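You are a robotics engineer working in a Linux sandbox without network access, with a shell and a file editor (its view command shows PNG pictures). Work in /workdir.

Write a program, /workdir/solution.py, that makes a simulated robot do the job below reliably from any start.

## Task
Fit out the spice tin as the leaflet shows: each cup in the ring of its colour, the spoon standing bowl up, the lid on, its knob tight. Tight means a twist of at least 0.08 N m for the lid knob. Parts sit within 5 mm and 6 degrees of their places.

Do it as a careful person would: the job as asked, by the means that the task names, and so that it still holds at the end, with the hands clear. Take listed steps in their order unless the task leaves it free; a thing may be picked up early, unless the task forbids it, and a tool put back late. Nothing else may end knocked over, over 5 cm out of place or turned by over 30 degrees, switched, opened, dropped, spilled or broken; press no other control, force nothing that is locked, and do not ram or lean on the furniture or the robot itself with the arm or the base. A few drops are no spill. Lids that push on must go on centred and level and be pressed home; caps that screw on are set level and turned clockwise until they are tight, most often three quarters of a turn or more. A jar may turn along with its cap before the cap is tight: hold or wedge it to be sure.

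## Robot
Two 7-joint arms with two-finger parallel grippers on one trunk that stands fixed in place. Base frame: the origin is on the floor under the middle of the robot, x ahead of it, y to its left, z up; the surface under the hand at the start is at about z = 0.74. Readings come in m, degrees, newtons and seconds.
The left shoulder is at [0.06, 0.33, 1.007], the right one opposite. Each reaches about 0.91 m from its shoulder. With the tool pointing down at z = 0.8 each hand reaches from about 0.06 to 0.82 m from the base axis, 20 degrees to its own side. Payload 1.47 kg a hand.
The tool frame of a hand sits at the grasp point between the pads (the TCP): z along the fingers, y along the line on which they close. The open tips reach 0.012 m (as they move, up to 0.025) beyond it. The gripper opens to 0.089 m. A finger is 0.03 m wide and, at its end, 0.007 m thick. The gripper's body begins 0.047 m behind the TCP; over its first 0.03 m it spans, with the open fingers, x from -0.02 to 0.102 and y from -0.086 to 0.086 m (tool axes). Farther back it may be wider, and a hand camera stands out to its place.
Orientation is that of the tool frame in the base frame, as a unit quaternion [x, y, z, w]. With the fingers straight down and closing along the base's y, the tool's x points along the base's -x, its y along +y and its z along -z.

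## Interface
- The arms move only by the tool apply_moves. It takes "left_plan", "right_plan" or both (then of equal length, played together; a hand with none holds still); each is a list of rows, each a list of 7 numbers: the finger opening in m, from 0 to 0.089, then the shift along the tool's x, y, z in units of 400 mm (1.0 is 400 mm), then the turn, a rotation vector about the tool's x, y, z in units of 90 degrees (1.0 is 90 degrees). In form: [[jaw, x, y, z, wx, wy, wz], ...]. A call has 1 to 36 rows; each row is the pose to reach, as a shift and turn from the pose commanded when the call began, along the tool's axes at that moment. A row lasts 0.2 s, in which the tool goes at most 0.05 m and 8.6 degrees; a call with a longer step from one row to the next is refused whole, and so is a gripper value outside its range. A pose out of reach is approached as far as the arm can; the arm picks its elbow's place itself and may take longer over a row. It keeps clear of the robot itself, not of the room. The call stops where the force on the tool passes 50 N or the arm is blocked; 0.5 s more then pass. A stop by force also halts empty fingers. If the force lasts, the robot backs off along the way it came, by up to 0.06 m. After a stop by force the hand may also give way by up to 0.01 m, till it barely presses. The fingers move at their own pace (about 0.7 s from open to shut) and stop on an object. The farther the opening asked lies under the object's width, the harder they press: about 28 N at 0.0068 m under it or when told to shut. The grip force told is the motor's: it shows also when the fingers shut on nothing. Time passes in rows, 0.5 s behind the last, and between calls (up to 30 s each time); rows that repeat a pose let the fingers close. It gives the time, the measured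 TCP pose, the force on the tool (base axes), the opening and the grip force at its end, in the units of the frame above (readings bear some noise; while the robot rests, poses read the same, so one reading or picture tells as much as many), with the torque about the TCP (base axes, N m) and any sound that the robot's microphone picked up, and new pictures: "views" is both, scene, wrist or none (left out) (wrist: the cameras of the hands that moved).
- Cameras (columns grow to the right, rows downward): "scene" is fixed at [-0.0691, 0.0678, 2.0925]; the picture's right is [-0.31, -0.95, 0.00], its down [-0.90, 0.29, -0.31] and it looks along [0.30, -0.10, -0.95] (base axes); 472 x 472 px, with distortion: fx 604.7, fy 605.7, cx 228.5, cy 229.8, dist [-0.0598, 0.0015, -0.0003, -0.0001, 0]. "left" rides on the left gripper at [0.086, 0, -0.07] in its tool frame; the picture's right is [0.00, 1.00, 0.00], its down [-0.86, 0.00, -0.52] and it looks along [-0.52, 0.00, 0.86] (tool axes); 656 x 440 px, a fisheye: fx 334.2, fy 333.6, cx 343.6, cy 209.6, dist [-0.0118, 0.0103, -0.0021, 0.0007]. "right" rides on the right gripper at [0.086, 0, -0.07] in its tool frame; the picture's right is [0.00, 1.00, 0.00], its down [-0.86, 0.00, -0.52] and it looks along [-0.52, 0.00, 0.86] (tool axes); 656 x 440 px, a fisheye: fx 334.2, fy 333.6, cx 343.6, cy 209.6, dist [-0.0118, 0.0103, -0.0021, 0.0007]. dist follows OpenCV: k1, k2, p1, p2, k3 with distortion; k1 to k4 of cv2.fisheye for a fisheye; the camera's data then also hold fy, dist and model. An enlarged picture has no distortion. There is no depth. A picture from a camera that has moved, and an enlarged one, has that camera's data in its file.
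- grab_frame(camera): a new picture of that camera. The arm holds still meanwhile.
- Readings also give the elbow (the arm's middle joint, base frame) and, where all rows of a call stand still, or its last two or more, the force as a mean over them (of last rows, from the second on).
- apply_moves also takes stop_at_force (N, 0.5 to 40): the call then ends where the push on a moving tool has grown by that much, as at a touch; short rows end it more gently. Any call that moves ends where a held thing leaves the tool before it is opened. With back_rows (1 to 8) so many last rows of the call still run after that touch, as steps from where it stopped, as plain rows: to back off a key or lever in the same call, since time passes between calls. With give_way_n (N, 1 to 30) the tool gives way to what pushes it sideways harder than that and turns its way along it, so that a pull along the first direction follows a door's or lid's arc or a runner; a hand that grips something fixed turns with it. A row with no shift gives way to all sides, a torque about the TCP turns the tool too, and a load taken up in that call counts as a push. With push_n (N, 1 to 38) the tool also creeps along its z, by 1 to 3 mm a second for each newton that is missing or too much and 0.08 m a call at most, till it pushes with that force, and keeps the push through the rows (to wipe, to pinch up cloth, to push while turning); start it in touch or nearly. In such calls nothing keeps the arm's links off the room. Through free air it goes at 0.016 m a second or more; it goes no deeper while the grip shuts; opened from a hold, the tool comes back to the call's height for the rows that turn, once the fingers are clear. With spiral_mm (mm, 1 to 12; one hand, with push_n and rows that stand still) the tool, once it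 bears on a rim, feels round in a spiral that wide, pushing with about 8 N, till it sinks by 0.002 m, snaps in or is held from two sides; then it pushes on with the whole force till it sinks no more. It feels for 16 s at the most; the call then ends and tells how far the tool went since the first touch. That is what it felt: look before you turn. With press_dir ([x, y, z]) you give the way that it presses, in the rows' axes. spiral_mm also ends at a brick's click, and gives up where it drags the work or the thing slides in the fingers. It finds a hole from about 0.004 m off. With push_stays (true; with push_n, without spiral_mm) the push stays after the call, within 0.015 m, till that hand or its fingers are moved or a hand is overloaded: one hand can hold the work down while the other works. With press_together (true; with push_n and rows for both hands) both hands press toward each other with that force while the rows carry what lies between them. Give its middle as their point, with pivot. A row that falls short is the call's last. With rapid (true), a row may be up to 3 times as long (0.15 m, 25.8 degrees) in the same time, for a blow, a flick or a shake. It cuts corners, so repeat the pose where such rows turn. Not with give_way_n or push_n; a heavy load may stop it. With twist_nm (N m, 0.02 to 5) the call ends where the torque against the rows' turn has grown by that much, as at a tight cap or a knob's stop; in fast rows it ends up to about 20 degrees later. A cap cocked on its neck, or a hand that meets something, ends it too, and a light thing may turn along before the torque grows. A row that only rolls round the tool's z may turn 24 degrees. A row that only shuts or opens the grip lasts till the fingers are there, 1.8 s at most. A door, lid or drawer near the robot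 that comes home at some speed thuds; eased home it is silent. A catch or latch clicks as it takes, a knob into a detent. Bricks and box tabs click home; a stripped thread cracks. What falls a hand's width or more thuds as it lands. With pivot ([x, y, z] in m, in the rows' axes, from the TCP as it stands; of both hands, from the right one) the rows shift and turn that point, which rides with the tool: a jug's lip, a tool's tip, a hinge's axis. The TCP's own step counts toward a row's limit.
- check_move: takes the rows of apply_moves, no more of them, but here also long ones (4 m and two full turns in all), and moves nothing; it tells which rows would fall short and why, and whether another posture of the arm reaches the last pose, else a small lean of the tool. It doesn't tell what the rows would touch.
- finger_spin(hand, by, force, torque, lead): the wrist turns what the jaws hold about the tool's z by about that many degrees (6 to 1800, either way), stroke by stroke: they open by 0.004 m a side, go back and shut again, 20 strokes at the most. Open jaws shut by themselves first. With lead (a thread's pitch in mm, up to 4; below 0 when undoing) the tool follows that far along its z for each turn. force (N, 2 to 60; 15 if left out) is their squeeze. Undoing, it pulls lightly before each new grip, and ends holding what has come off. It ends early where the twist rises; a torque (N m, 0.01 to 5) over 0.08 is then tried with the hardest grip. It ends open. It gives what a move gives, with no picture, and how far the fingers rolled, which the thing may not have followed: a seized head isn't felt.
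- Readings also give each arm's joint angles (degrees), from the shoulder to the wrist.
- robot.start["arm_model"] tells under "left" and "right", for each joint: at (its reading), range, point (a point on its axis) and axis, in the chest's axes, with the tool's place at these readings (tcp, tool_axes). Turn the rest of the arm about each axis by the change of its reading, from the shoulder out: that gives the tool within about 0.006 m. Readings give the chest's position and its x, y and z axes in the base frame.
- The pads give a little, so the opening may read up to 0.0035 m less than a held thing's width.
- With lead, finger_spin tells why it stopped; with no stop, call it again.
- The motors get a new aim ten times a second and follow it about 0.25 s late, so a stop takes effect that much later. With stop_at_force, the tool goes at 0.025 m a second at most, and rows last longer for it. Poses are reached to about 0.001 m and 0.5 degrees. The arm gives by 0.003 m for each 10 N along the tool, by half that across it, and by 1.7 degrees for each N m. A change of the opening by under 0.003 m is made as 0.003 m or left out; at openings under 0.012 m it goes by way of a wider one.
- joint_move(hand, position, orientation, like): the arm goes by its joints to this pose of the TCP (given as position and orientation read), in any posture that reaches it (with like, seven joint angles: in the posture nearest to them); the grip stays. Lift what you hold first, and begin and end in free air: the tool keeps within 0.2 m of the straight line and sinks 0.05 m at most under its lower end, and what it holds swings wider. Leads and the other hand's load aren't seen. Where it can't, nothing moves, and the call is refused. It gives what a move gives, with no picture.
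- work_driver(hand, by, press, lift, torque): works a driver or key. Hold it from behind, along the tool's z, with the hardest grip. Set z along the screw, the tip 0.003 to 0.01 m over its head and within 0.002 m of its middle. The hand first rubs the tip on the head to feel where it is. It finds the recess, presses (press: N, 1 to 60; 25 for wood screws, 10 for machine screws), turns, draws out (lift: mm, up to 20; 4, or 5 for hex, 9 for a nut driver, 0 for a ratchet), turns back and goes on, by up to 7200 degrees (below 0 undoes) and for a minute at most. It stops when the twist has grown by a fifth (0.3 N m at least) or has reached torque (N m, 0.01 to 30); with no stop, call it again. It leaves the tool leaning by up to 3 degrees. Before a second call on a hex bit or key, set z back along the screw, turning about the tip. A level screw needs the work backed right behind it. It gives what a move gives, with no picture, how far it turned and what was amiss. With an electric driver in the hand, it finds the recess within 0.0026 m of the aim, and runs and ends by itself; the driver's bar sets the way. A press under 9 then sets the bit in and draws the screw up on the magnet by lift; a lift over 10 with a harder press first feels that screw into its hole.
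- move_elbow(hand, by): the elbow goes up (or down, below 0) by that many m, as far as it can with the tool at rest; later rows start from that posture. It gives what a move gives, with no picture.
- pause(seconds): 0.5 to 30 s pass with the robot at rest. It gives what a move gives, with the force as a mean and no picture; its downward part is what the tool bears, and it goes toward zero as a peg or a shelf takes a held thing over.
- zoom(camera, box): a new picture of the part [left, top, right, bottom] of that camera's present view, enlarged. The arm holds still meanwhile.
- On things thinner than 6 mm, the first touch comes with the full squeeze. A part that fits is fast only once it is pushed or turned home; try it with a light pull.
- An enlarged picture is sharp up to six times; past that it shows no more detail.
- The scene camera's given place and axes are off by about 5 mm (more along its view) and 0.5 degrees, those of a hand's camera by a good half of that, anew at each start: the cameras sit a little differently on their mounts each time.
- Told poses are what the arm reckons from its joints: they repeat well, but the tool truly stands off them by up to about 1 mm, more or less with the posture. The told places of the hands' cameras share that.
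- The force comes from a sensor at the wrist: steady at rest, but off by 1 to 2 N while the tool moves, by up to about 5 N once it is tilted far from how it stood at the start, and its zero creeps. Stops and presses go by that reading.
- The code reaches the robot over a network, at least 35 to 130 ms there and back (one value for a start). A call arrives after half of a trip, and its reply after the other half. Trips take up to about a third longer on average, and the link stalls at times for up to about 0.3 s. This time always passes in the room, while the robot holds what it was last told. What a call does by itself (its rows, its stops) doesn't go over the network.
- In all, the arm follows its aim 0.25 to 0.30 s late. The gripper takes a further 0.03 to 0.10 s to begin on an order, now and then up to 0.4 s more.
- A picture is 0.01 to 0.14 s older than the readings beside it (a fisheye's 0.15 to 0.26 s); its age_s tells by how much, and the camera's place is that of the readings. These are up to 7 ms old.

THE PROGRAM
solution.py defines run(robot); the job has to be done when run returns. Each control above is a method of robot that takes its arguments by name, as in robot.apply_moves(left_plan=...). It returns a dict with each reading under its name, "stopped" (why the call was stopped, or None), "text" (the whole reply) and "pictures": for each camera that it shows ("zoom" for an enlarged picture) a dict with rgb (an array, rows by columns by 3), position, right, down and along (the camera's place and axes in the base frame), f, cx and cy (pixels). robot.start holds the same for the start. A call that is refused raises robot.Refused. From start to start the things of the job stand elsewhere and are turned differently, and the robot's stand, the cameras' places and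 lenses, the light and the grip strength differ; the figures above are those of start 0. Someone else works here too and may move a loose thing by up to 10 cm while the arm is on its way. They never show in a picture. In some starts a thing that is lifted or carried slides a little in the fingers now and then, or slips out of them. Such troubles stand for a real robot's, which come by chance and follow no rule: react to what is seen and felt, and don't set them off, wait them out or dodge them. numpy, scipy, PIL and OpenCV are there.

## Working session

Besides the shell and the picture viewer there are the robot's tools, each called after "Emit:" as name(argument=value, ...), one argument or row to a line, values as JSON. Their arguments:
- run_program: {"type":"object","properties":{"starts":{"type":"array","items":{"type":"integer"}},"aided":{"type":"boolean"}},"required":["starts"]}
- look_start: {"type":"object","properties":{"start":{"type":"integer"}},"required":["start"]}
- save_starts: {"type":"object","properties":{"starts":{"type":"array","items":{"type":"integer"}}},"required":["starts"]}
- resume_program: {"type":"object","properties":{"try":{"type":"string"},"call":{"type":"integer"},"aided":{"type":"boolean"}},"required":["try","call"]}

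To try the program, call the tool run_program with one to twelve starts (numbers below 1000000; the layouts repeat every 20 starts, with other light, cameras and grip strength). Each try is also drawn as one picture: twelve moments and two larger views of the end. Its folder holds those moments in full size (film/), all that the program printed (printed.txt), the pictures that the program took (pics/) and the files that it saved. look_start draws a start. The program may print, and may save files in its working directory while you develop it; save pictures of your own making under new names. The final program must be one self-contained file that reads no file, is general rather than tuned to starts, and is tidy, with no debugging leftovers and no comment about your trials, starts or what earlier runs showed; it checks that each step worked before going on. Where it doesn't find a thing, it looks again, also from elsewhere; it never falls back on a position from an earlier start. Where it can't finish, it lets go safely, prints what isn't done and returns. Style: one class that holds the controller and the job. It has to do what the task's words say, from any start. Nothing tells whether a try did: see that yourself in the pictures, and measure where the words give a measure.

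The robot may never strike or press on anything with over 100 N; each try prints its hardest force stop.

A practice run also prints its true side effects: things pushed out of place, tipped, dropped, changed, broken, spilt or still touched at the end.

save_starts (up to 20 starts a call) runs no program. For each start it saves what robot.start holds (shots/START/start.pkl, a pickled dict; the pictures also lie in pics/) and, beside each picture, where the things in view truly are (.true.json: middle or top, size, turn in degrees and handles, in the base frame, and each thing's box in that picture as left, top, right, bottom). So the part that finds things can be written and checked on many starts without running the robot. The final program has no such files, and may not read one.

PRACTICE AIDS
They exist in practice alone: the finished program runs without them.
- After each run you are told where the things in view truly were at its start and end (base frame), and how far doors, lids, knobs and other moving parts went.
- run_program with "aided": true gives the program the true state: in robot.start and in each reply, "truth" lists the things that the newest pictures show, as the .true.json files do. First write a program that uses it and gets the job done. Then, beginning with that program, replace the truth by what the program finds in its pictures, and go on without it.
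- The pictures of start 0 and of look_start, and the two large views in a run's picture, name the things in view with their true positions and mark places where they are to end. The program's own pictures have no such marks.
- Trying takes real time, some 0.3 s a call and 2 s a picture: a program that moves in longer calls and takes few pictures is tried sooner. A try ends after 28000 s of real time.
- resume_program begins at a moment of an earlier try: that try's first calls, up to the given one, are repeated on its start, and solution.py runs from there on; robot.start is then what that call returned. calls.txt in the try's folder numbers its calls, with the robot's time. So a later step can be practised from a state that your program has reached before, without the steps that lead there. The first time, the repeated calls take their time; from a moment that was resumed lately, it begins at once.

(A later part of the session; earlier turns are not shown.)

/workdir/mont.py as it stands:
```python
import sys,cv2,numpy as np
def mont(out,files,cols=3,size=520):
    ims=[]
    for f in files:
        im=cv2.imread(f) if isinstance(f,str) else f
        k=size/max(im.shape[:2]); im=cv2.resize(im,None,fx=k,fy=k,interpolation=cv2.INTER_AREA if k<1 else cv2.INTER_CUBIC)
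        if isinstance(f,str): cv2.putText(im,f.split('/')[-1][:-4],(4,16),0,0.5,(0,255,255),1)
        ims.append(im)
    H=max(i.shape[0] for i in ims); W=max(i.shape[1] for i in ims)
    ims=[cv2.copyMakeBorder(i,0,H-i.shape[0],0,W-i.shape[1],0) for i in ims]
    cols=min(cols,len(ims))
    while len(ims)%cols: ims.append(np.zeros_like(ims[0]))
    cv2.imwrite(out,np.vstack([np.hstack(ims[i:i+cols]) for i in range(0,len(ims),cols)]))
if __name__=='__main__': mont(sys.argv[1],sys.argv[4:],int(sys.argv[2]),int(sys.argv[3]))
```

View /workdir/pics/m1.png

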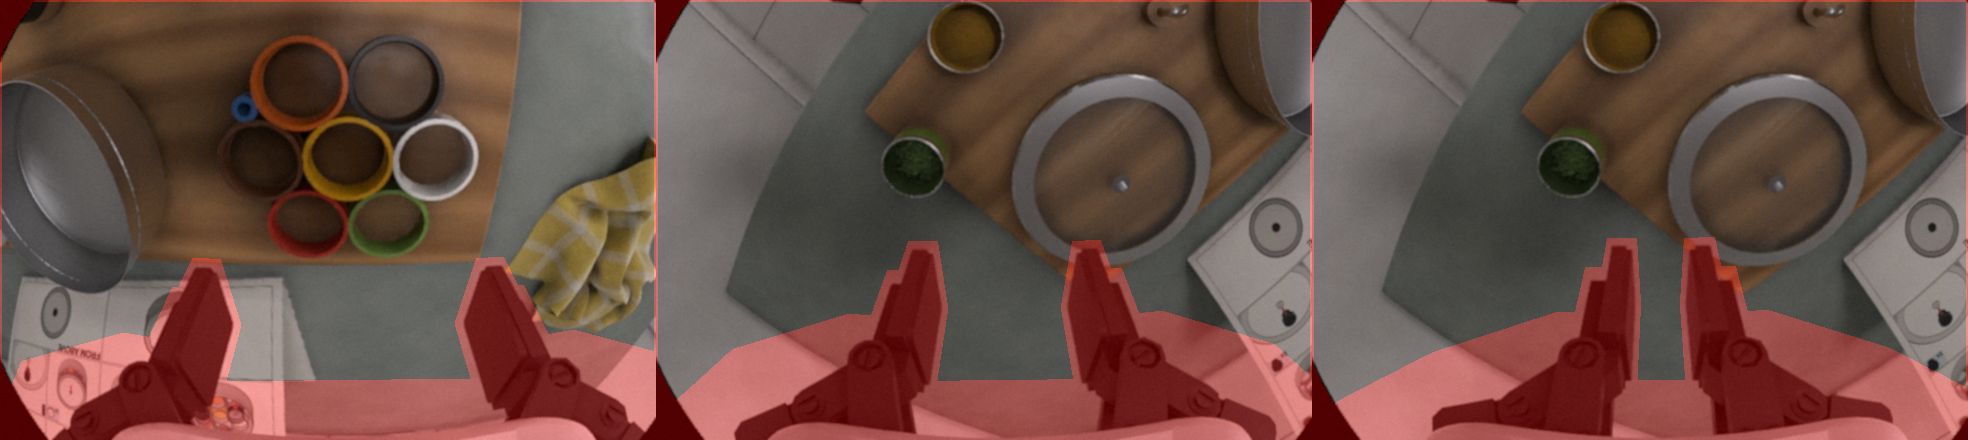

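```bash
cd /workdir && ls -la && cat src/a_head.py && cat src/c_vision.py && cat dev.py
```

```text
total 84
drwxr-xr-x  7 agent agent 4096 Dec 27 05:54 .
drwxr-xr-x 22 root  root  4096 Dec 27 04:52 ..
-rw-r--r--  1 agent agent 3076 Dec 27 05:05 base.py
-rw-r--r--  1 agent agent 3041 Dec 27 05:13 cal1.py
-rw-r--r--  1 agent agent 2474 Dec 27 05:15 cal2.py
-rw-r--r--  1 agent agent  709 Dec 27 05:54 dev.py
-rw-r--r--  1 agent agent  488 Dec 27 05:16 lines.npy
-rw-r--r--  1 agent agent  802 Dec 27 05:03 mont.py
-rw-r--r--  1 agent agent  637 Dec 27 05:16 mounts.pkl
drwxr-xr-x  2 agent agent 4096 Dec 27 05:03 pics
drwxr-xr-x 15 agent agent 4096 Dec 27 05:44 runs
drwxr-xr-x 22 agent agent 4096 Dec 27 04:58 shots
-rw-r--r--  1 agent agent 4288 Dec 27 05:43 solution.py
drwxr-xr-x  2 agent agent 4096 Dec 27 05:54 src
drwxr-xr-x  3 agent agent 4096 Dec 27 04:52 start0
-rw-r--r--  1 agent agent 1105 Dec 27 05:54 t_cal.py
-rw-r--r--  1 agent agent  643 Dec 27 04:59 tab.py
-rw-r--r--  1 agent agent  681 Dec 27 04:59 tab2.py
-rw-r--r--  1 agent agent 2850 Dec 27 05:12 vis.py
"""Fit out the spice tin: frame, seven cups, spoon, lid and knob, in the leaflet's order."""
from types import SimpleNamespace

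import cv2
import numpy as np
from scipy.ndimage import gaussian_filter1d, maximum_filter
from scipy.optimize import least_squares, linear_sum_assignment
from scipy.spatial.transform import Rotation

UP = np.array([0.0, 0.0, 1.0])
LEVEL = np.eye(3)
TOOL_DOWN = np.diag([-1.0, 1.0, -1.0])

# The robot.
SIDE = {"left": 1, "right": -1}
CAMERA_PLACE = np.array([0.086, 0.0, -0.0693])
CAMERA_AXES = np.array([[0.0, -0.856, -0.517], [1.0, 0.0, 0.0], [0.0, -0.517, 0.856]])
OPEN = 0.089
# Straight edges of a finger as the hand camera sees them, in mm from the middle of the pad's plane
# at the fingertip: from, to, outward direction, number of points.
FINGER_EDGES = [((-14.5, 0.15, -33.0), (-14.5, 0.15, -5.0), (0, -1, 0), 14),
                ((11.0, 0.0, -1.71), (-11.0, 0.0, -1.78), (0, 0, 1), 12),
                ((15.0, 3.0, -1.53), (15.0, 5.5, -1.48), (0, 0, 1), 5),
                ((16.0, 7.02, -4.0), (16.0, 7.06, -15.0), (0, 1, 0), 7),
                ((8.0, 13.84, -11.0), (8.0, 14.09, -33.0), (0, 1, 0), 12)]


def turn(axis, degrees):
    return Rotation.from_rotvec(np.radians(degrees) * np.asarray(axis, float)).as_matrix()


def heading(degrees):
    return np.array([np.cos(np.radians(degrees)), np.sin(np.radians(degrees)), 0.0])


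def bearing(vector):
    return np.degrees(np.arctan2(vector[1], vector[0]))


def wrap(degrees):
    return (degrees + 180.0) % 360.0 - 180.0


def apart(a, b):
    """Distance seen from above."""
    return np.linalg.norm((np.asarray(a) - b)[..., :2], axis=-1)


def unit(vectors):
    return vectors / (np.linalg.norm(vectors, axis=-1, keepdims=True) + 1e-12)


def tip_reach(gap):
    """How far the fingertips stand beyond the TCP at an opening."""
    return np.interp(gap, [0.0, 0.015, 0.03, 0.05, 0.065, 0.078, 0.089],
                     [0.0243, 0.025, 0.025, 0.0228, 0.020, 0.0163, 0.0123])


def circle(radius, height, count, facing=0, centre=(0.0, 0.0)):
    """Outline rows [point, tangent, facing]: a circle on a top (0), an outer (1) or an inner wall (-1)."""
    angle = np.arange(count) * 2 * np.pi / count
    out = np.c_[np.cos(angle), np.sin(angle), np.zeros(count)]
    face = facing * out if facing else np.tile(UP, (count, 1))
    return np.c_[radius * out + [*centre, height], np.cross(UP, out), face]


class SpiceTinJob:
    """Sees with the two hand cameras, moves the two arms and does the job."""

    def __init__(self, robot):
        self.robot = robot
        self.state = dict(robot.start)
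        self.mount = {hand: (CAMERA_PLACE, CAMERA_AXES) for hand in SIDE}

    # ------------------------------------------------------------------ pictures

    def pose(self, hand):
        return (np.array(self.state[hand + "_position"]),
                Rotation.from_quat(self.state[hand + "_orientation"]).as_matrix())

    def gap(self, hand):
        return self.state[hand + "_finger_gap"]

    def make_view(self, hand, picture):
        """A picture with its lens, its edges and the place of the hand that took it."""
        image = np.sqrt(picture["rgb"].astype(np.float32) + 6.0) * 16.0
        view = SimpleNamespace(
            hand=hand, rgb=picture["rgb"].astype(np.float32), image=image, gap=self.gap(hand), tool=self.pose(hand),
            focal=np.array([picture["f"], picture.get("fy", picture["f"])]),
            centre=np.array([picture["cx"], picture["cy"]]), dist=picture.get("dist"),
            fisheye=picture.get("model") == "fisheye")
        view.scale = max(1.0, 0.6 * picture["f"] / self.robot.start["pictures"][hand]["f"]) ** 0.5
        view.edges = self.edge_field(image, view.scale)
        self.place_camera(view)
        return view

    def place_camera(self, view):
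        """Puts the view's camera on its mount and blanks out the gripper."""
        place, axes = self.mount[view.hand]
        position, rotation = view.tool
        view.position, view.axes = position + rotation @ place, rotation @ axes
        view.clear = np.full(view.rgb.shape[:2], 255, np.uint8)
        inner, tip = view.gap / 2, tip_reach(view.gap)
        blocks = [[(x, side * y, tip + z) for x in (-half, half) for y, z in profile]
                  for side in (-1, 1) for half, profile in (
                      (0.0165, [(inner - 0.001, 0.0), (inner + 0.008, 0.0), (inner + 0.008, -0.04),
                                (inner - 0.001, -0.04)]),
                      (0.009, [(inner, -0.007), (inner + 0.0155, -0.007), (inner + 0.0155, -0.04), (inner, -0.04)]),
                      (0.018, [(inner, -0.036), (inner + 0.018, -0.036), (inner + 0.05, -0.055), (0.09, -0.085),
                               (0.02, -0.085)]))]
        blocks.append([(x, y, z) for x in (-0.024, 0.024) for y in np.linspace(-0.06, 0.06, 7)
                       for z in (-0.044, -0.07)])
        for block in blocks:
            corners = self.project(view, position + np.array(block) @ rotation.T).clip(-3000, 3000)
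            cv2.fillConvexPoly(view.clear, cv2.convexHull(corners.astype(np.int32)), 0)
        view.clear[cv2.blur(view.rgb.max(axis=2), (5, 5)) < 1.5] = 0
        view.clear = cv2.erode(view.clear, np.ones((5, 5)), borderValue=0)

    @staticmethod
    def edge_field(image, scale=1.0):
        """Per pixel the doubled angle of the colour edge as a vector, of length 1 where the edge is clear."""
        smooth = cv2.GaussianBlur(image, (0, 0), 0.8 * scale)
        gx, gy = (cv2.Sobel(smooth, -1, dx, 1 - dx) / 8 for dx in (1, 0))
        tensor = np.dstack([(gx * gx - gy * gy).sum(2), 2 * (gx * gy).sum(2), (gx * gx + gy * gy).sum(2)])
        tensor = cv2.GaussianBlur(tensor, (0, 0), 0.7 * scale)
        return tensor[..., :2] / (tensor[..., 2:] + 25.0 / scale ** 2)

    @staticmethod
    def project(view, points, camera=None):
        position, axes = camera or (view.position, view.axes)
        local = (points - position) @ axes
        radius = np.hypot(local[..., 0], local[..., 1]) + 1e-12
        if view.fisheye:
            angle = np.arctan2(radius, local[..., 2])
            spread = angle * np.polyval([*view.dist[::-1], 1.0], angle * angle) / radius
        else:
            spread = 1.0 / np.maximum(local[..., 2], 1e-4)
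        return local[..., :2] * spread[..., None] * view.focal + view.centre

    @staticmethod
    def sample(image, pixels):
        flat = pixels.reshape(-1, pixels.shape[-2], 2).astype(np.float32)
        return cv2.remap(image, flat, None, cv2.INTER_LINEAR).reshape(*pixels.shape[:-1], *image.shape[2:])

    def image_normals(self, view, points, tangents, camera=None):
        pixels = self.project(view, points, camera)
        along = unit(self.project(view, points + 1e-4 * tangents, camera) - pixels)
        return pixels, along[:, ::-1] * [1, -1]

    def snap_to_edges(self, view, pixels, normals, reach, brighter=False):
        """Moves each pixel along its normal onto the best edge within reach; gives it a weight."""
        steps = np.arange(-reach - 3, reach + 3.01, 0.5) * view.scale
        line = pixels[:, None] + steps[:, None] * normals[:, None]
        across = normals[:, None, ::-1] * [1, -1] * view.scale
        profile = sum(self.sample(view.image, line + k * across) for k in (-1, 0, 1)) / 3
        slope = 2 * gaussian_filter1d(profile, 1.6, axis=1, order=1)
        strength = np.maximum(slope.sum(2), 0) / 1.7 if brighter else np.linalg.norm(slope, axis=2)
        merit = strength * (strength == maximum_filter(strength, (1, 3)))
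        merit *= np.exp(-0.5 * (steps / view.scale / reach) ** 2) * (abs(steps) <= reach * view.scale)
        rows, best = np.arange(len(pixels)), merit.argmax(1).clip(1, len(steps) - 2)
        before, peak, after = (strength[rows, best + k] for k in (-1, 0, 1))
        shift = steps[best] + 0.25 * view.scale * (before - after) / np.minimum(before - 2 * peak + after, -1e-6)
        weight = np.minimum(peak / 8.0, 1.0) * (merit[rows, best] > 0)
        return pixels + (shift * (weight > 0))[:, None] * normals, weight

    def calibrate(self, views):
        """Finds how a hand's camera sits on its mount from the outline of the open fingers."""
        rows = [np.r_[(np.add(a, np.subtract(b, a) * t) / 1000 + [0, views[0].gap / 2, tip_reach(OPEN)]) * mirror,
                      np.subtract(b, a) * mirror / 1000, out * mirror]
                for mirror in np.array([[1, 1, 1], [1, -1, 1]]) for a, b, out, count in FINGER_EDGES
                for t in np.linspace(0, 1, count)]
        points, tangents, outward = np.split(np.array(rows), 3, axis=1)

        def camera(x):
            return CAMERA_PLACE + x[3:], Rotation.from_rotvec(x[:3]).as_matrix() @ CAMERA_AXES

        def outline(x):
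            pixels, normals = self.image_normals(views[0], points, unit(tangents), camera(x))
            out = self.project(views[0], points + 1e-4 * outward, camera(x)) - pixels
            return pixels, normals * np.sign((normals * out).sum(1))[:, None]

        x = np.zeros(6)
        normals = outline(x)[1]
        grey = cv2.GaussianBlur(np.mean([view.image.mean(2) for view in views], axis=0), (0, 0), 1.0)
        shifts = np.mgrid[-12:13, -12:13, -12:13].reshape(3, -1).T / 1000
        pixels = self.project(views[0], points - shifts[:, None], camera(x))
        contrast = self.sample(grey, pixels + 2.5 * normals) - self.sample(grey, pixels - 2.5 * normals)
        x[3:] = shifts[np.clip(contrast, -30, 30).mean(1).argmax()]
        for reach in (4, 2, 1.5):
            pixels, normals = outline(x)
            found, weight = map(np.array, zip(*[self.snap_to_edges(view, pixels, normals, reach, True)
                                                for view in views]))

            def misfit(x):
                off = ((self.project(views[0], points, camera(x)) - found) * normals).sum(2) * weight
                return np.r_[off.ravel() / len(views) ** 0.5, x[:3] / 0.01, x[3:] / 0.008]

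            fit = least_squares(misfit, x, loss="soft_l1", f_scale=0.3, x_scale=1e-3)
            x = fit.x
        off = abs(((self.project(views[0], points, camera(x)) - found) * normals).sum(2))
        self.mount[views[0].hand] = camera(x)
        for view in views:
            self.place_camera(view)
        return np.mean((off < 0.7) & (weight > 0.5))
import sys,pickle,json,glob,time,numpy as np,cv2
np.set_printoptions(precision=2,suppress=True,linewidth=220)
def build(parts=None,out='/workdir/solution.py'):
    src=''.join(open(f).read() for f in sorted(glob.glob('/workdir/src/*.py')))
    if out: open(out,'w').write(src)
    return src
def save(f,im): cv2.imwrite(f,np.clip(im,0,255).astype('u1')[:,:,::-1])
def truth(s):
    T={}
    for c in ['scene','left','right']:
        for t in json.load(open(f'/workdir/shots/{s}/pics/000_{c}.true.json'))['things']: T[t['name']]=t
    return T
class Fake:
    class Refused(Exception): pass
    def __init__(s,start): s.start=start
def start(s): return pickle.load(open(f'/workdir/shots/{s}/start.pkl','rb'))
```

```bash
cd /workdir && cat base.py && cat tab2.py && ls runs && ls runs/007_start0 runs/009_start0 runs/010_start0 | head -120; cat shots/0/pics/*right*.true.json | head -c 3000
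```

```text
import numpy as np, cv2, pickle, time
from scipy.spatial.transform import Rotation as Rot
DOWN=np.array([[-1,0,0],[0,1,0],[0,0,-1.0]])
def Rz(a): return Rot.from_euler('z',a,degrees=True).as_matrix()
def Ry(a): return Rot.from_euler('y',a,degrees=True).as_matrix()
def Rx(a): return Rot.from_euler('x',a,degrees=True).as_matrix()
def pix(p,P):
    d=np.array(P)-p['position']; c=np.array([d@p['right'],d@p['down'],d@p['along']])
    if p.get('model')!='fisheye': return p['cx']+p['f']*c[0]/c[2],p['cy']+p['f']*c[1]/c[2]
    r=np.hypot(c[0],c[1]); th=np.arctan2(r,c[2]); k=p['dist']
    td=th*(1+k[0]*th**2+k[1]*th**4+k[2]*th**6+k[3]*th**8)
    return p['cx']+p['f']*td*c[0]/r,p['cy']+p['fy']*td*c[1]/r
class B:
    def __init__(s,robot):
        s.r=robot; s.last=robot.start
        s.jaw={h:robot.start[h+'_finger_gap'] for h in('left','right')}
    def p(s,h): return np.array(s.last[h+'_position'])
    def R(s,h): return Rot.from_quat(s.last[h+'_orientation']).as_matrix()
    def go(s,h,p=None,R=None,jaw=None,step=0.045,rstep=8,hold=1,**kw):
        p0,R0=s.p(h),s.R(h)
        still=p is None and R is None
        p=p0 if p is None else np.array(p,float)
        if jaw is not None: s.jaw[h]=jaw
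        d=R0.T@(p-p0); w=np.zeros(3) if R is None else Rot.from_matrix(R0.T@R).as_rotvec(degrees=True)
        n=max(1,int(np.ceil(max(np.linalg.norm(d)/step,np.linalg.norm(w)/rstep))))
        rows=[[float(min(s.jaw[h],0.089)),*(d*k/n/0.4).tolist(),*(w*k/n/90).tolist()] for k in range(1,n+1)]
        rows+= [rows[-1]]*hold
        o=s.r.apply_moves(**{h+'_plan':rows},**kw); s.last=o
        return o
    def by(s,h,d,**kw): return s.go(h,s.p(h)+np.array(d),**kw)
    def say(s,h,tag=''):
        o=s.last
        extra=[l for l in o['text'].split('\n') if not l.startswith(('left','right','chest','clock'))]
        print(tag,o[h+'_position'],'F',o[h+'_ft_force'],'M',o[h+'_moment'],'gap',o[h+'_finger_gap'],o[h+'_gripper_force'],*extra)
    def snap(s,cam,name,box=None):
        o=s.r.zoom(camera=cam,box=box) if box else s.r.grab_frame(camera=cam)
        p=o['pictures']['zoom' if box else cam]
        o=dict(s.last,**o)
        cv2.imwrite(name+'.png',p['rgb'][:,:,::-1]); pickle.dump(o,open(name+'.pkl','wb'))
        return o
    def zoomat(s,h,P,half,name):
        p=dict(s.r.start['pictures'][h]) if 'pictures' in s.r.start and h in s.r.start['pictures'] else s.r.grab_frame(camera=h)['pictures'][h]
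        if h!='scene':
            R=s.R(h); p['position']=s.p(h)+R@[0.086,0,-0.07]; p['right']=R@[0,1,0]; p['down']=R@[-0.856,0,-0.517]; p['along']=R@[-0.517,0,0.856]
        u,v=pix(p,P); H,W=p['rgb'].shape[:2]
        try: return s.snap(h,name,[int(max(0,u-half)),int(max(0,v-half)),int(min(W-1,u+half)),int(min(H-1,v+half))])
        except s.r.Refused as e: print(name,e)
    def truth(s,*names):
        o=s.r.grab_frame(camera='scene'); T={t['name']:t for t in o['truth']}
        for n in names:
            for k,t in T.items():
                if n in k: print('  T',k,t['centre'],t.get('yaw'),t.get('tilt'),t.get('foot_top_z'))
        return T
import json,pickle,numpy as np
def truth(s):
    T={}
    for c in ['scene','left','right']:
        for t in json.load(open(f'shots/{s}/pics/000_{c}.true.json'))['things']: T[t['name']]=t
    return T
if __name__=='__main__':
  for s in range(20):
    T=truth(s)
    b=np.array(T['spice tin']['centre'])
    o=[]
    for n,t in T.items():
        if n in('spice tin',): continue
        c=np.round((np.array(t['centre'])-b)*1000).astype(int)
        o.append(f"{n.replace('spice ','').replace(' cup','')[:7]}({c[0]},{c[1]}"+(f",y{t.get('yaw',0):.0f}" if 'cup' not in n[4:] else '')+(f",T{t['tilt']}" if t.get('tilt') else '')+")")
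    print(s,b,T['spice tin']['yaw'],' '.join(o))
002_start1
003_start0
004_start0
005_start7
006_start25
006_start45
006_start5
007_start0
008_start0
009_start0
010_start0
011_start0
012_start0
runs/007_start0:
calls.txt
cardamom0.pkl
cardamom0.png
cardamom1.pkl
cardamom1.png
cardamom2.pkl
cardamom2.png
chilli0.pkl
chilli0.png
chilli1.pkl
chilli1.png
chilli2.pkl
chilli2.png
clove0.pkl
clove0.png
clove1.pkl
clove1.png
clove2.pkl
clove2.png
film
film.png
fr1.pkl
fr1.png
fr2.pkl
fr2.png
fr3.pkl
fr3.png
masala0.pkl
masala0.png
masala1.pkl
masala1.png
masala2.pkl
masala2.png
peppercorn0.pkl
peppercorn0.png
peppercorn1.pkl
peppercorn1.png
peppercorn2.pkl
peppercorn2.png
pics
printed.txt
salt0.pkl
salt0.png
salt1.pkl
salt1.png
salt2.pkl
salt2.png
solution.py
turmeric0.pkl
turmeric0.png
turmeric1.pkl
turmeric1.png
turmeric2.pkl
turmeric2.png

runs/009_start0:
calls.txt
film
film.png
l0.pkl
l0.png
l1.pkl
l1.png
l2.pkl
l2.png
pics
printed.txt
s0.pkl
s0.png
s1.pkl
s1.png
s2.pkl
s2.png
s3.pkl
s3.png
s4.pkl
s4.png
s5.pkl
s5.png
s6.pkl
s6.png
solution.py

runs/010_start0:
calls.txt
film
film.png
k0.pkl
k0.png
k1.pkl
k1.png
k2.pkl
k2.png
k3.pkl
k3.png
l0.pkl
l0.png
l1.pkl
l1.png
l2.pkl
l2.png
pics
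printed.txt
solution.py
{"time_s": 0.0, "things": [{"name": "cup frame", "centre": [0.456, 0.18, 0.757], "size": [0.181, 0.165, 0.016], "yaw": -90.0, "tilt": 0, "foot_top_z": [0.749, 0.765], "box": [465, 99, 581, 218]}, {"name": "turmeric cup", "centre": [0.253, -0.25, 0.771], "size": [0.05, 0.05, 0.044], "yaw": 149.0, "tilt": 0, "foot_top_z": [0.749, 0.793], "box": [154, -24, 221, 35]}, {"name": "chilli cup", "centre": [0.301, 0.078, 0.771], "size": [0.05, 0.05, 0.044], "yaw": -93.0, "tilt": 0, "foot_top_z": [0.749, 0.793], "box": [453, 17, 514, 71]}, {"name": "cardamom cup", "centre": [0.285, -0.39, 0.771], "size": [0.05, 0.05, 0.044], "yaw": 126.0, "tilt": 0, "foot_top_z": [0.749, 0.793], "box": [69, 24, 129, 81]}, {"name": "salt cup", "centre": [0.261, 0.246, 0.771], "size": [0.05, 0.05, 0.044], "yaw": 64.0, "tilt": 0, "foot_top_z": [0.749, 0.793], "box": [565, 5, 628, 66]}, {"name": "peppercorn cup", "centre": [0.277, -0.045, 0.771], "size": [0.05, 0.05, 0.044], "yaw": -178.0, "tilt": 0, "foot_top_z": [0.749, 0.793], "box": [350, -12, 404, 37]}, {"name": "masala cup", "centre": [0.282, 0.16, 0.771], "size": [0.05, 0.05, 0.044], "yaw": 97.0, "tilt": 0, "foot_top_z": [0.749, 0.793], "box": [513, 9, 576, 66]}, {"name": "clove cup", "centre": [0.276, -0.154, 0.771], "size": [0.05, 0.05, 0.044], "yaw": 74.0, "tilt": 0, "foot_top_z": [0.749, 0.793], "box": [240, -12, 299, 40]}, {"name": "spice spoon", "centre": [0.361, -0.185, 0.777], "size": [0.018, 0.006, 0.056], "yaw": -90.0, "tilt": 0, "foot_top_z": [0.749, 0.805], "box": [235, 87, 254, 98]}, {"name": "spice tin lid", "centre": [0.449, -0.317, 0.763], "size": [0.198, 0.198, 0.028], "yaw": -176.0, "tilt": 0, "foot_top_z": [0.749, 0.776], "box": [108, 80, 241, 223]}, {"name": "lid knob", "centre": [0.361, 0.068, 0.763],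 "size": [0.032, 0.032, 0.028], "yaw": -90.0, "tilt": 0, "foot_top_z": [0.749, 0.777], "box": [453, 77, 485, 107]}, {"name": "spice tin", "centre": [0.456, -0.06, 0.78], "size": [0.191, 0.191, 0.062], "yaw": -90.0, "tilt": 0, "foot_top_z": [0.749, 0.811], "box": [273, 85, 444, 248]}, {"name": "spice board", "centre": [0.406, -0.06, 0.751], "size": [0.72, 0.31, 0.023], "yaw": -90.0, "tilt": 0, "foot_top_z": [0.74, 0.763], "box": [69, 31, 627, 222]}, {"name": "yellow napkin", "centre": [0.576, 0.465, 0.756], "corners": [[0.49, 0.376, 0.744], [0.583, 0.336, 0.741], [0.658, 0.529, 0.763], [0.444, 0.572, 0.741]], "top_z": 0.798, "own_corners": [[0.617, 0.5, 0.741], [0.66, 0.397, 0.75], [0.583, 0.336, 0.741], [0.444, 0.572, 0.741]], "lies_open": 0.34, "box": [574, 146, 675, 280]}, {"name": "spice tin leaflet", "centre": [0.73, -0.104, 0.873], "size": [0.42, 0.193, 0.265], "yaw": -99.0, "tilt": 0, "foot_top_z": [0.74, 1.005], "box": [173, 245, 480, 424]}]}
```

View /workdir/start0/pics/000_right.png

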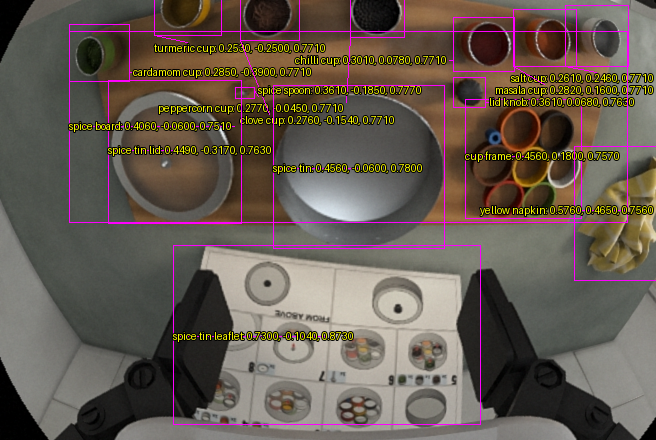

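View /workdir/start0/pics/000_scene.png

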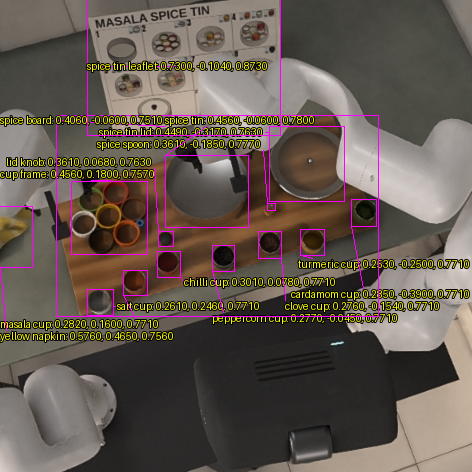

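```bash
cd /workdir && python3 tab2.py && nproc && python3 mont.py pics/m.png 3 520 runs/007_start0/{chilli0,chilli1,chilli2,peppercorn0,peppercorn1,peppercorn2}.png && cat runs/007_start0/solution.py | sed -n 50,200p
```

```text
0 [ 0.456 -0.06   0.78 ] -90.0 cup fra(0,240,y-90) turmeri(-203,-190) chilli(-155,138) cardamo(-171,-330) salt(-195,306) pepperc(-179,15) masala(-174,220) clove(-180,-94) spoon(-95,-125,y-90) tin lid(-7,-257,y-176) lid kno(-95,128,y-90) board(-50,0,y-90) yellow (120,525,y0) tin lea(274,-44,y-99)
1 [ 0.556 -0.16   0.78 ] -90.0 cup fra(0,240,y-90) turmeri(-215,-163,T20) chilli(-199,91) cardamo(-192,-254) salt(-199,328) pepperc(-162,0) masala(-169,170) clove(-162,-88) spoon(-95,-125,y-90) tin lid(0,-245,y-90) lid kno(-95,128,y-90) board(-50,0,y-90) yellow (120,525,y0)
2 [ 0.556 -0.16   0.78 ] -90.0 cup fra(0,240,y-90) turmeri(-179,-194) chilli(-162,88) cardamo(-196,-311) salt(-132,217) pepperc(-186,-2) masala(-216,174,T20) clove(-162,-88) spoon(-95,-125,y-90) tin lid(0,-245,y-90) lid kno(-95,128,y-90) board(-50,0,y-90) tin lea(278,24,y-81)
3 [ 0.456 -0.11   0.78 ] -90.0 cup fra(9,274,y-112) turmeri(-180,-176) chilli(-197,90) cardamo(-162,-264) salt(-203,286) pepperc(-203,2) masala(-214,194,T22) clove(-162,-88) spoon(-95,-125,y-90) tin lid(0,-245,y-90) lid kno(-95,128,y-90) board(-50,0,y-90) yellow (120,525,y0)
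4 [ 0.456 -0.01   0.78 ] -90.0 cup fra(0,240,y-90) turmeri(-199,-181) chilli(-162,88) cardamo(-200,-283) salt(-214,337,T23) pepperc(-162,0) masala(-183,173) clove(-162,-88) spoon(-95,-125,y-90) tin lid(0,-245,y-90) lid kno(-95,128,y-90) board(-50,0,y-90) yellow (120,525,y0) tin lea(299,-19,y-87)
5 [ 0.456 -0.16   0.78 ] -90.0 cup fra(0,240,y-90) turmeri(-179,-250) chilli(-215,118,T20) cardamo(-143,-348) salt(-153,349) pepperc(-162,0) masala(-164,232) clove(-184,-161) spoon(-95,-125,y-90) tin lid(0,-245,y-90) lid kno(-139,139,y0) tin lea(237,-21,y-85) board(-50,0,y-90) yellow (120,525,y0)
6 [ 0.456 -0.01   0.78 ] -90.0 cup fra(0,240,y-90) turmeri(-162,-176) chilli(-162,88) cardamo(-142,-288) salt(-150,251) pepperc(-174,-9) masala(-162,176) clove(-162,-88) spoon(-95,-125,y-90) tin lid(0,-245,y-90) lid kno(-170,321,y-18) yellow (120,525,y0) board(-50,0,y-90) tin lea(263,-46,y-89)
7 [ 0.606 -0.11   0.78 ] -90.0 cup fra(-28,267,y87) turmeri(-192,-219) chilli(-162,88) cardamo(-167,-333) salt(-189,301) pepperc(-197,-2) masala(-181,181) clove(-200,-98) spoon(-95,-125,y-90) tin lid(0,-245,y-90) lid kno(-95,128,y-90) board(-50,0,y-90)
8 [ 0.506 -0.01   0.78 ] -90.0 cup fra(0,240,y-90) turmeri(-192,-180) chilli(-162,88) cardamo(-141,-247) salt(-149,289) pepperc(-162,0) masala(-193,167) clove(-181,-99) spoon(-95,-125,y-90) tin lid(0,-245,y-90) lid kno(-95,128,y-90) board(-50,0,y-90) tin lea(255,127,y-97) yellow (120,525,y0)
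9 [ 0.506 -0.01   0.78 ] -90.0 cup fra(0,240,y-90) turmeri(-162,-176) chilli(-168,73) cardamo(-177,-299) salt(-132,274) pepperc(-159,-14) masala(-215,241,T21) clove(-162,-88) spoon(-95,-125,y-90) tin lid(0,-245,y-90) lid kno(-95,128,y-90) board(-50,0,y-90) yellow (120,525,y0)
10 [ 0.556 -0.11   0.78 ] -90.0 cup fra(-1,264,y92) turmeri(-186,-187) chilli(-191,84) cardamo(-171,-284) salt(-163,278) pepperc(-162,0) masala(-199,169) clove(-162,-88) spoon(-95,-125,y-90) tin lid(0,-245,y-90) lid kno(-95,128,y-90) board(-50,0,y-90)
11 [ 0.556 -0.06   0.78 ] -90.0 cup fra(0,240,y-90) turmeri(-162,-176) chilli(-204,134) cardamo(-145,-278) salt(-163,335) pepperc(-192,12) masala(-124,243) clove(-194,-95) spoon(-95,-125,y-90) tin lid(0,-245,y-90) lid kno(-95,128,y-90) board(-50,0,y-90) tin lea(291,-57,y-81)
12 [ 0.606 -0.01   0.78 ] -90.0 cup fra(0,240,y-90) turmeri(-215,-203,T20) chilli(-178,111) cardamo(-186,-312) salt(-176,341) pepperc(-154,28) masala(-162,176) clove(-162,-88) spoon(-95,-125,y-90) tin lid(0,-245,y-90) lid kno(-95,128,y-90) board(-50,0,y-90) yellow (120,525,y0)
13 [0.556 0.04  0.78 ] -90.0 cup fra(0,240,y-90) turmeri(-162,-176) chilli(-162,88) cardamo(-183,-259) salt(-183,290) pepperc(-162,0) masala(-174,202) clove(-162,-88) spoon(-95,-125,y-90) tin lid(-4,-274,y-94) lid kno(-95,128,y-90) board(-50,0,y-90) tin lea(271,-20,y-76)
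14 [ 0.556 -0.06   0.78 ] -90.0 cup fra(0,240,y-90) turmeri(-173,-342) chilli(-195,258) cardamo(-162,-264) salt(-166,341) pepperc(-162,0) masala(-193,185) clove(-177,-161) spoon(-95,-125,y-90) tin lid(0,-245,y-90) lid kno(-95,128,y-90) board(-50,0,y-90) tin lea(315,-73,y-101)
15 [ 0.506 -0.11   0.78 ] -90.0 cup fra(0,240,y-90) turmeri(-162,-176) chilli(-179,77) cardamo(-216,-269,T19) salt(-200,318) pepperc(-162,0) masala(-214,178,T22) clove(-180,-82) spoon(-95,-125,y-90) tin lid(0,-245,y-90) lid kno(-131,190,y110) board(-50,0,y-90) yellow (120,525,y0) tin lea(311,-81,y-103)
16 [ 0.456 -0.01   0.78 ] -90.0 cup fra(-12,207,y6) turmeri(-162,-328) chilli(-162,88) cardamo(-139,-214) salt(-217,251,T19) pepperc(-195,-11) masala(-162,176) clove(-203,-105) spoon(-95,-125,y-90) tin lid(0,-245,y-90) lid kno(-196,349,y153) board(-50,0,y-90) tin lea(258,-110,y-99)
17 [ 0.556 -0.06   0.78 ] -90.0 cup fra(0,240,y-90) turmeri(-162,-176) chilli(-162,88) cardamo(-147,-298) salt(-133,268) pepperc(-162,0) masala(-162,176) clove(-203,-80) spoon(-95,-125,y-90) tin lid(0,-245,y-90) lid kno(-95,128,y-90) board(-50,0,y-90)
18 [ 0.506 -0.11   0.78 ] -90.0 cup fra(0,240,y-90) turmeri(-173,-135) chilli(-162,88) cardamo(-196,-316) salt(-131,299) pepperc(-162,0) masala(-162,176) clove(-165,-244) spoon(-95,-125,y-90) tin lid(0,-245,y-90) lid kno(-95,128,y-90) board(-50,0,y-90) tin lea(306,48,y-106) yellow (120,525,y0)
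19 [ 0.556 -0.16   0.78 ] -90.0 cup fra(7,217,y-176) turmeri(-158,-221) chilli(-162,88) cardamo(-188,-348) salt(-162,336) pepperc(-177,-25) masala(-203,255) clove(-158,-102) spoon(-95,-125,y-90) tin lid(0,-245,y-90) lid kno(-126,244,y-106) board(-50,0,y-90)
2
        for n in names:
            for k,t in T.items():
                if n in k: print('  T',k,t['centre'],t.get('yaw'),t.get('tilt'),t.get('foot_top_z'))
        return T
def tip(g): return np.interp(g,[0,0.015,0.03,0.05,0.065,0.078,0.089],[0.0243,0.025,0.025,0.0228,0.020,0.0163,0.0123])
def Y(a): return Rz(a)@DOWN
def run(robot):
    b=B(robot)
    T={t['name']:t for t in robot.start['truth']}
    F=np.array(T['cup frame']['centre']); C=np.array(T['spice tin']['centre'])
    park={'left':[0.33,0.42,1.0],'right':[0.33,-0.45,1.0]}
    b.go('right',park['right'],Y(-60))
    h='left'
    b.go(h,[F[0],F[1],0.85],Y(60),jaw=0.088)
    z=0.7545+tip(0.078)
    b.go(h,[F[0],F[1],z+0.012],Y(60)); b.go(h,[F[0],F[1],z],Y(60),stop_at_force=3,step=0.003); b.say(h,'at frame')
    b.go(h,jaw=0.066,hold=4); b.say(h,'grip')
    b.go(h,[F[0],F[1],0.85],Y(60)); b.say(h,'lift'); b.snap(h,'fr1')
    b.go(h,[C[0],C[1],0.85],Y(60)); b.go(h,[C[0],C[1],0.845],Y(60)); b.snap(h,'fr2')
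    b.go(h,[C[0],C[1],z-0.005],Y(60),stop_at_force=3,step=0.004); b.say(h,'down')
    b.go(h,jaw=0.085,hold=3); b.say(h,'open')
    b.go(h,[C[0],C[1],0.9],Y(60),step=0.02); b.snap(h,'fr3'); b.truth('frame','spice tin')
    cur=h
    for name,phi,h,yaw,depth,off in(('masala',210,'left',30,0.016,0),('salt',90,'left',90,0.016,0),('chilli',330,'left',150,0.016,0),('turmeric',None,'right',-60,0.007,0),('clove',270,'right',-90,0.007,0.005),('peppercorn',150,'right',-30,0.014,0.005),('cardamom',30,'right',-150,0.014,0)):
        if h!=cur: b.go(cur,park[cur],Y(60)); cur=h
        P=np.array(T[name+' cup']['centre']); R=Y(yaw)
        u=np.zeros(3) if phi is None else np.array([np.cos(np.radians(phi)),np.sin(np.radians(phi)),0])
        z=0.793-depth+tip(0.049); P=P+off*u; D=C+(0.06+off)*u
        b.go(h,[P[0],P[1],0.89],R,jaw=0.07); b.go(h,[P[0],P[1],0.84],R); b.snap(h,name+'0')
        b.go(h,[P[0],P[1],z],R,step=0.01)
        b.go(h,jaw=0.04,hold=4); b.say(h,name+' grip')
        b.go(h,[P[0],P[1],z+0.075],R,step=0.03); b.say(h,'lift')
        b.go(h,[D[0],D[1],z+0.075],R); b.snap(h,name+'1')
        b.go(h,[D[0],D[1],z+0.025],R,step=0.015)
        b.go(h,[D[0],D[1],z-0.004],R,step=0.003,stop_at_force=3); b.say(h,f'down (z0 {z:.4f})')
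        b.go(h,jaw=0.055,hold=3); b.say(h,'open')
        b.by(h,[0,0,0.03],step=0.01); b.go(h,[C[0],C[1],0.9],R); b.snap(h,name+'2')
    b.go(h,park[h],Y(-60))
    b.truth('cup','spice tin')
```

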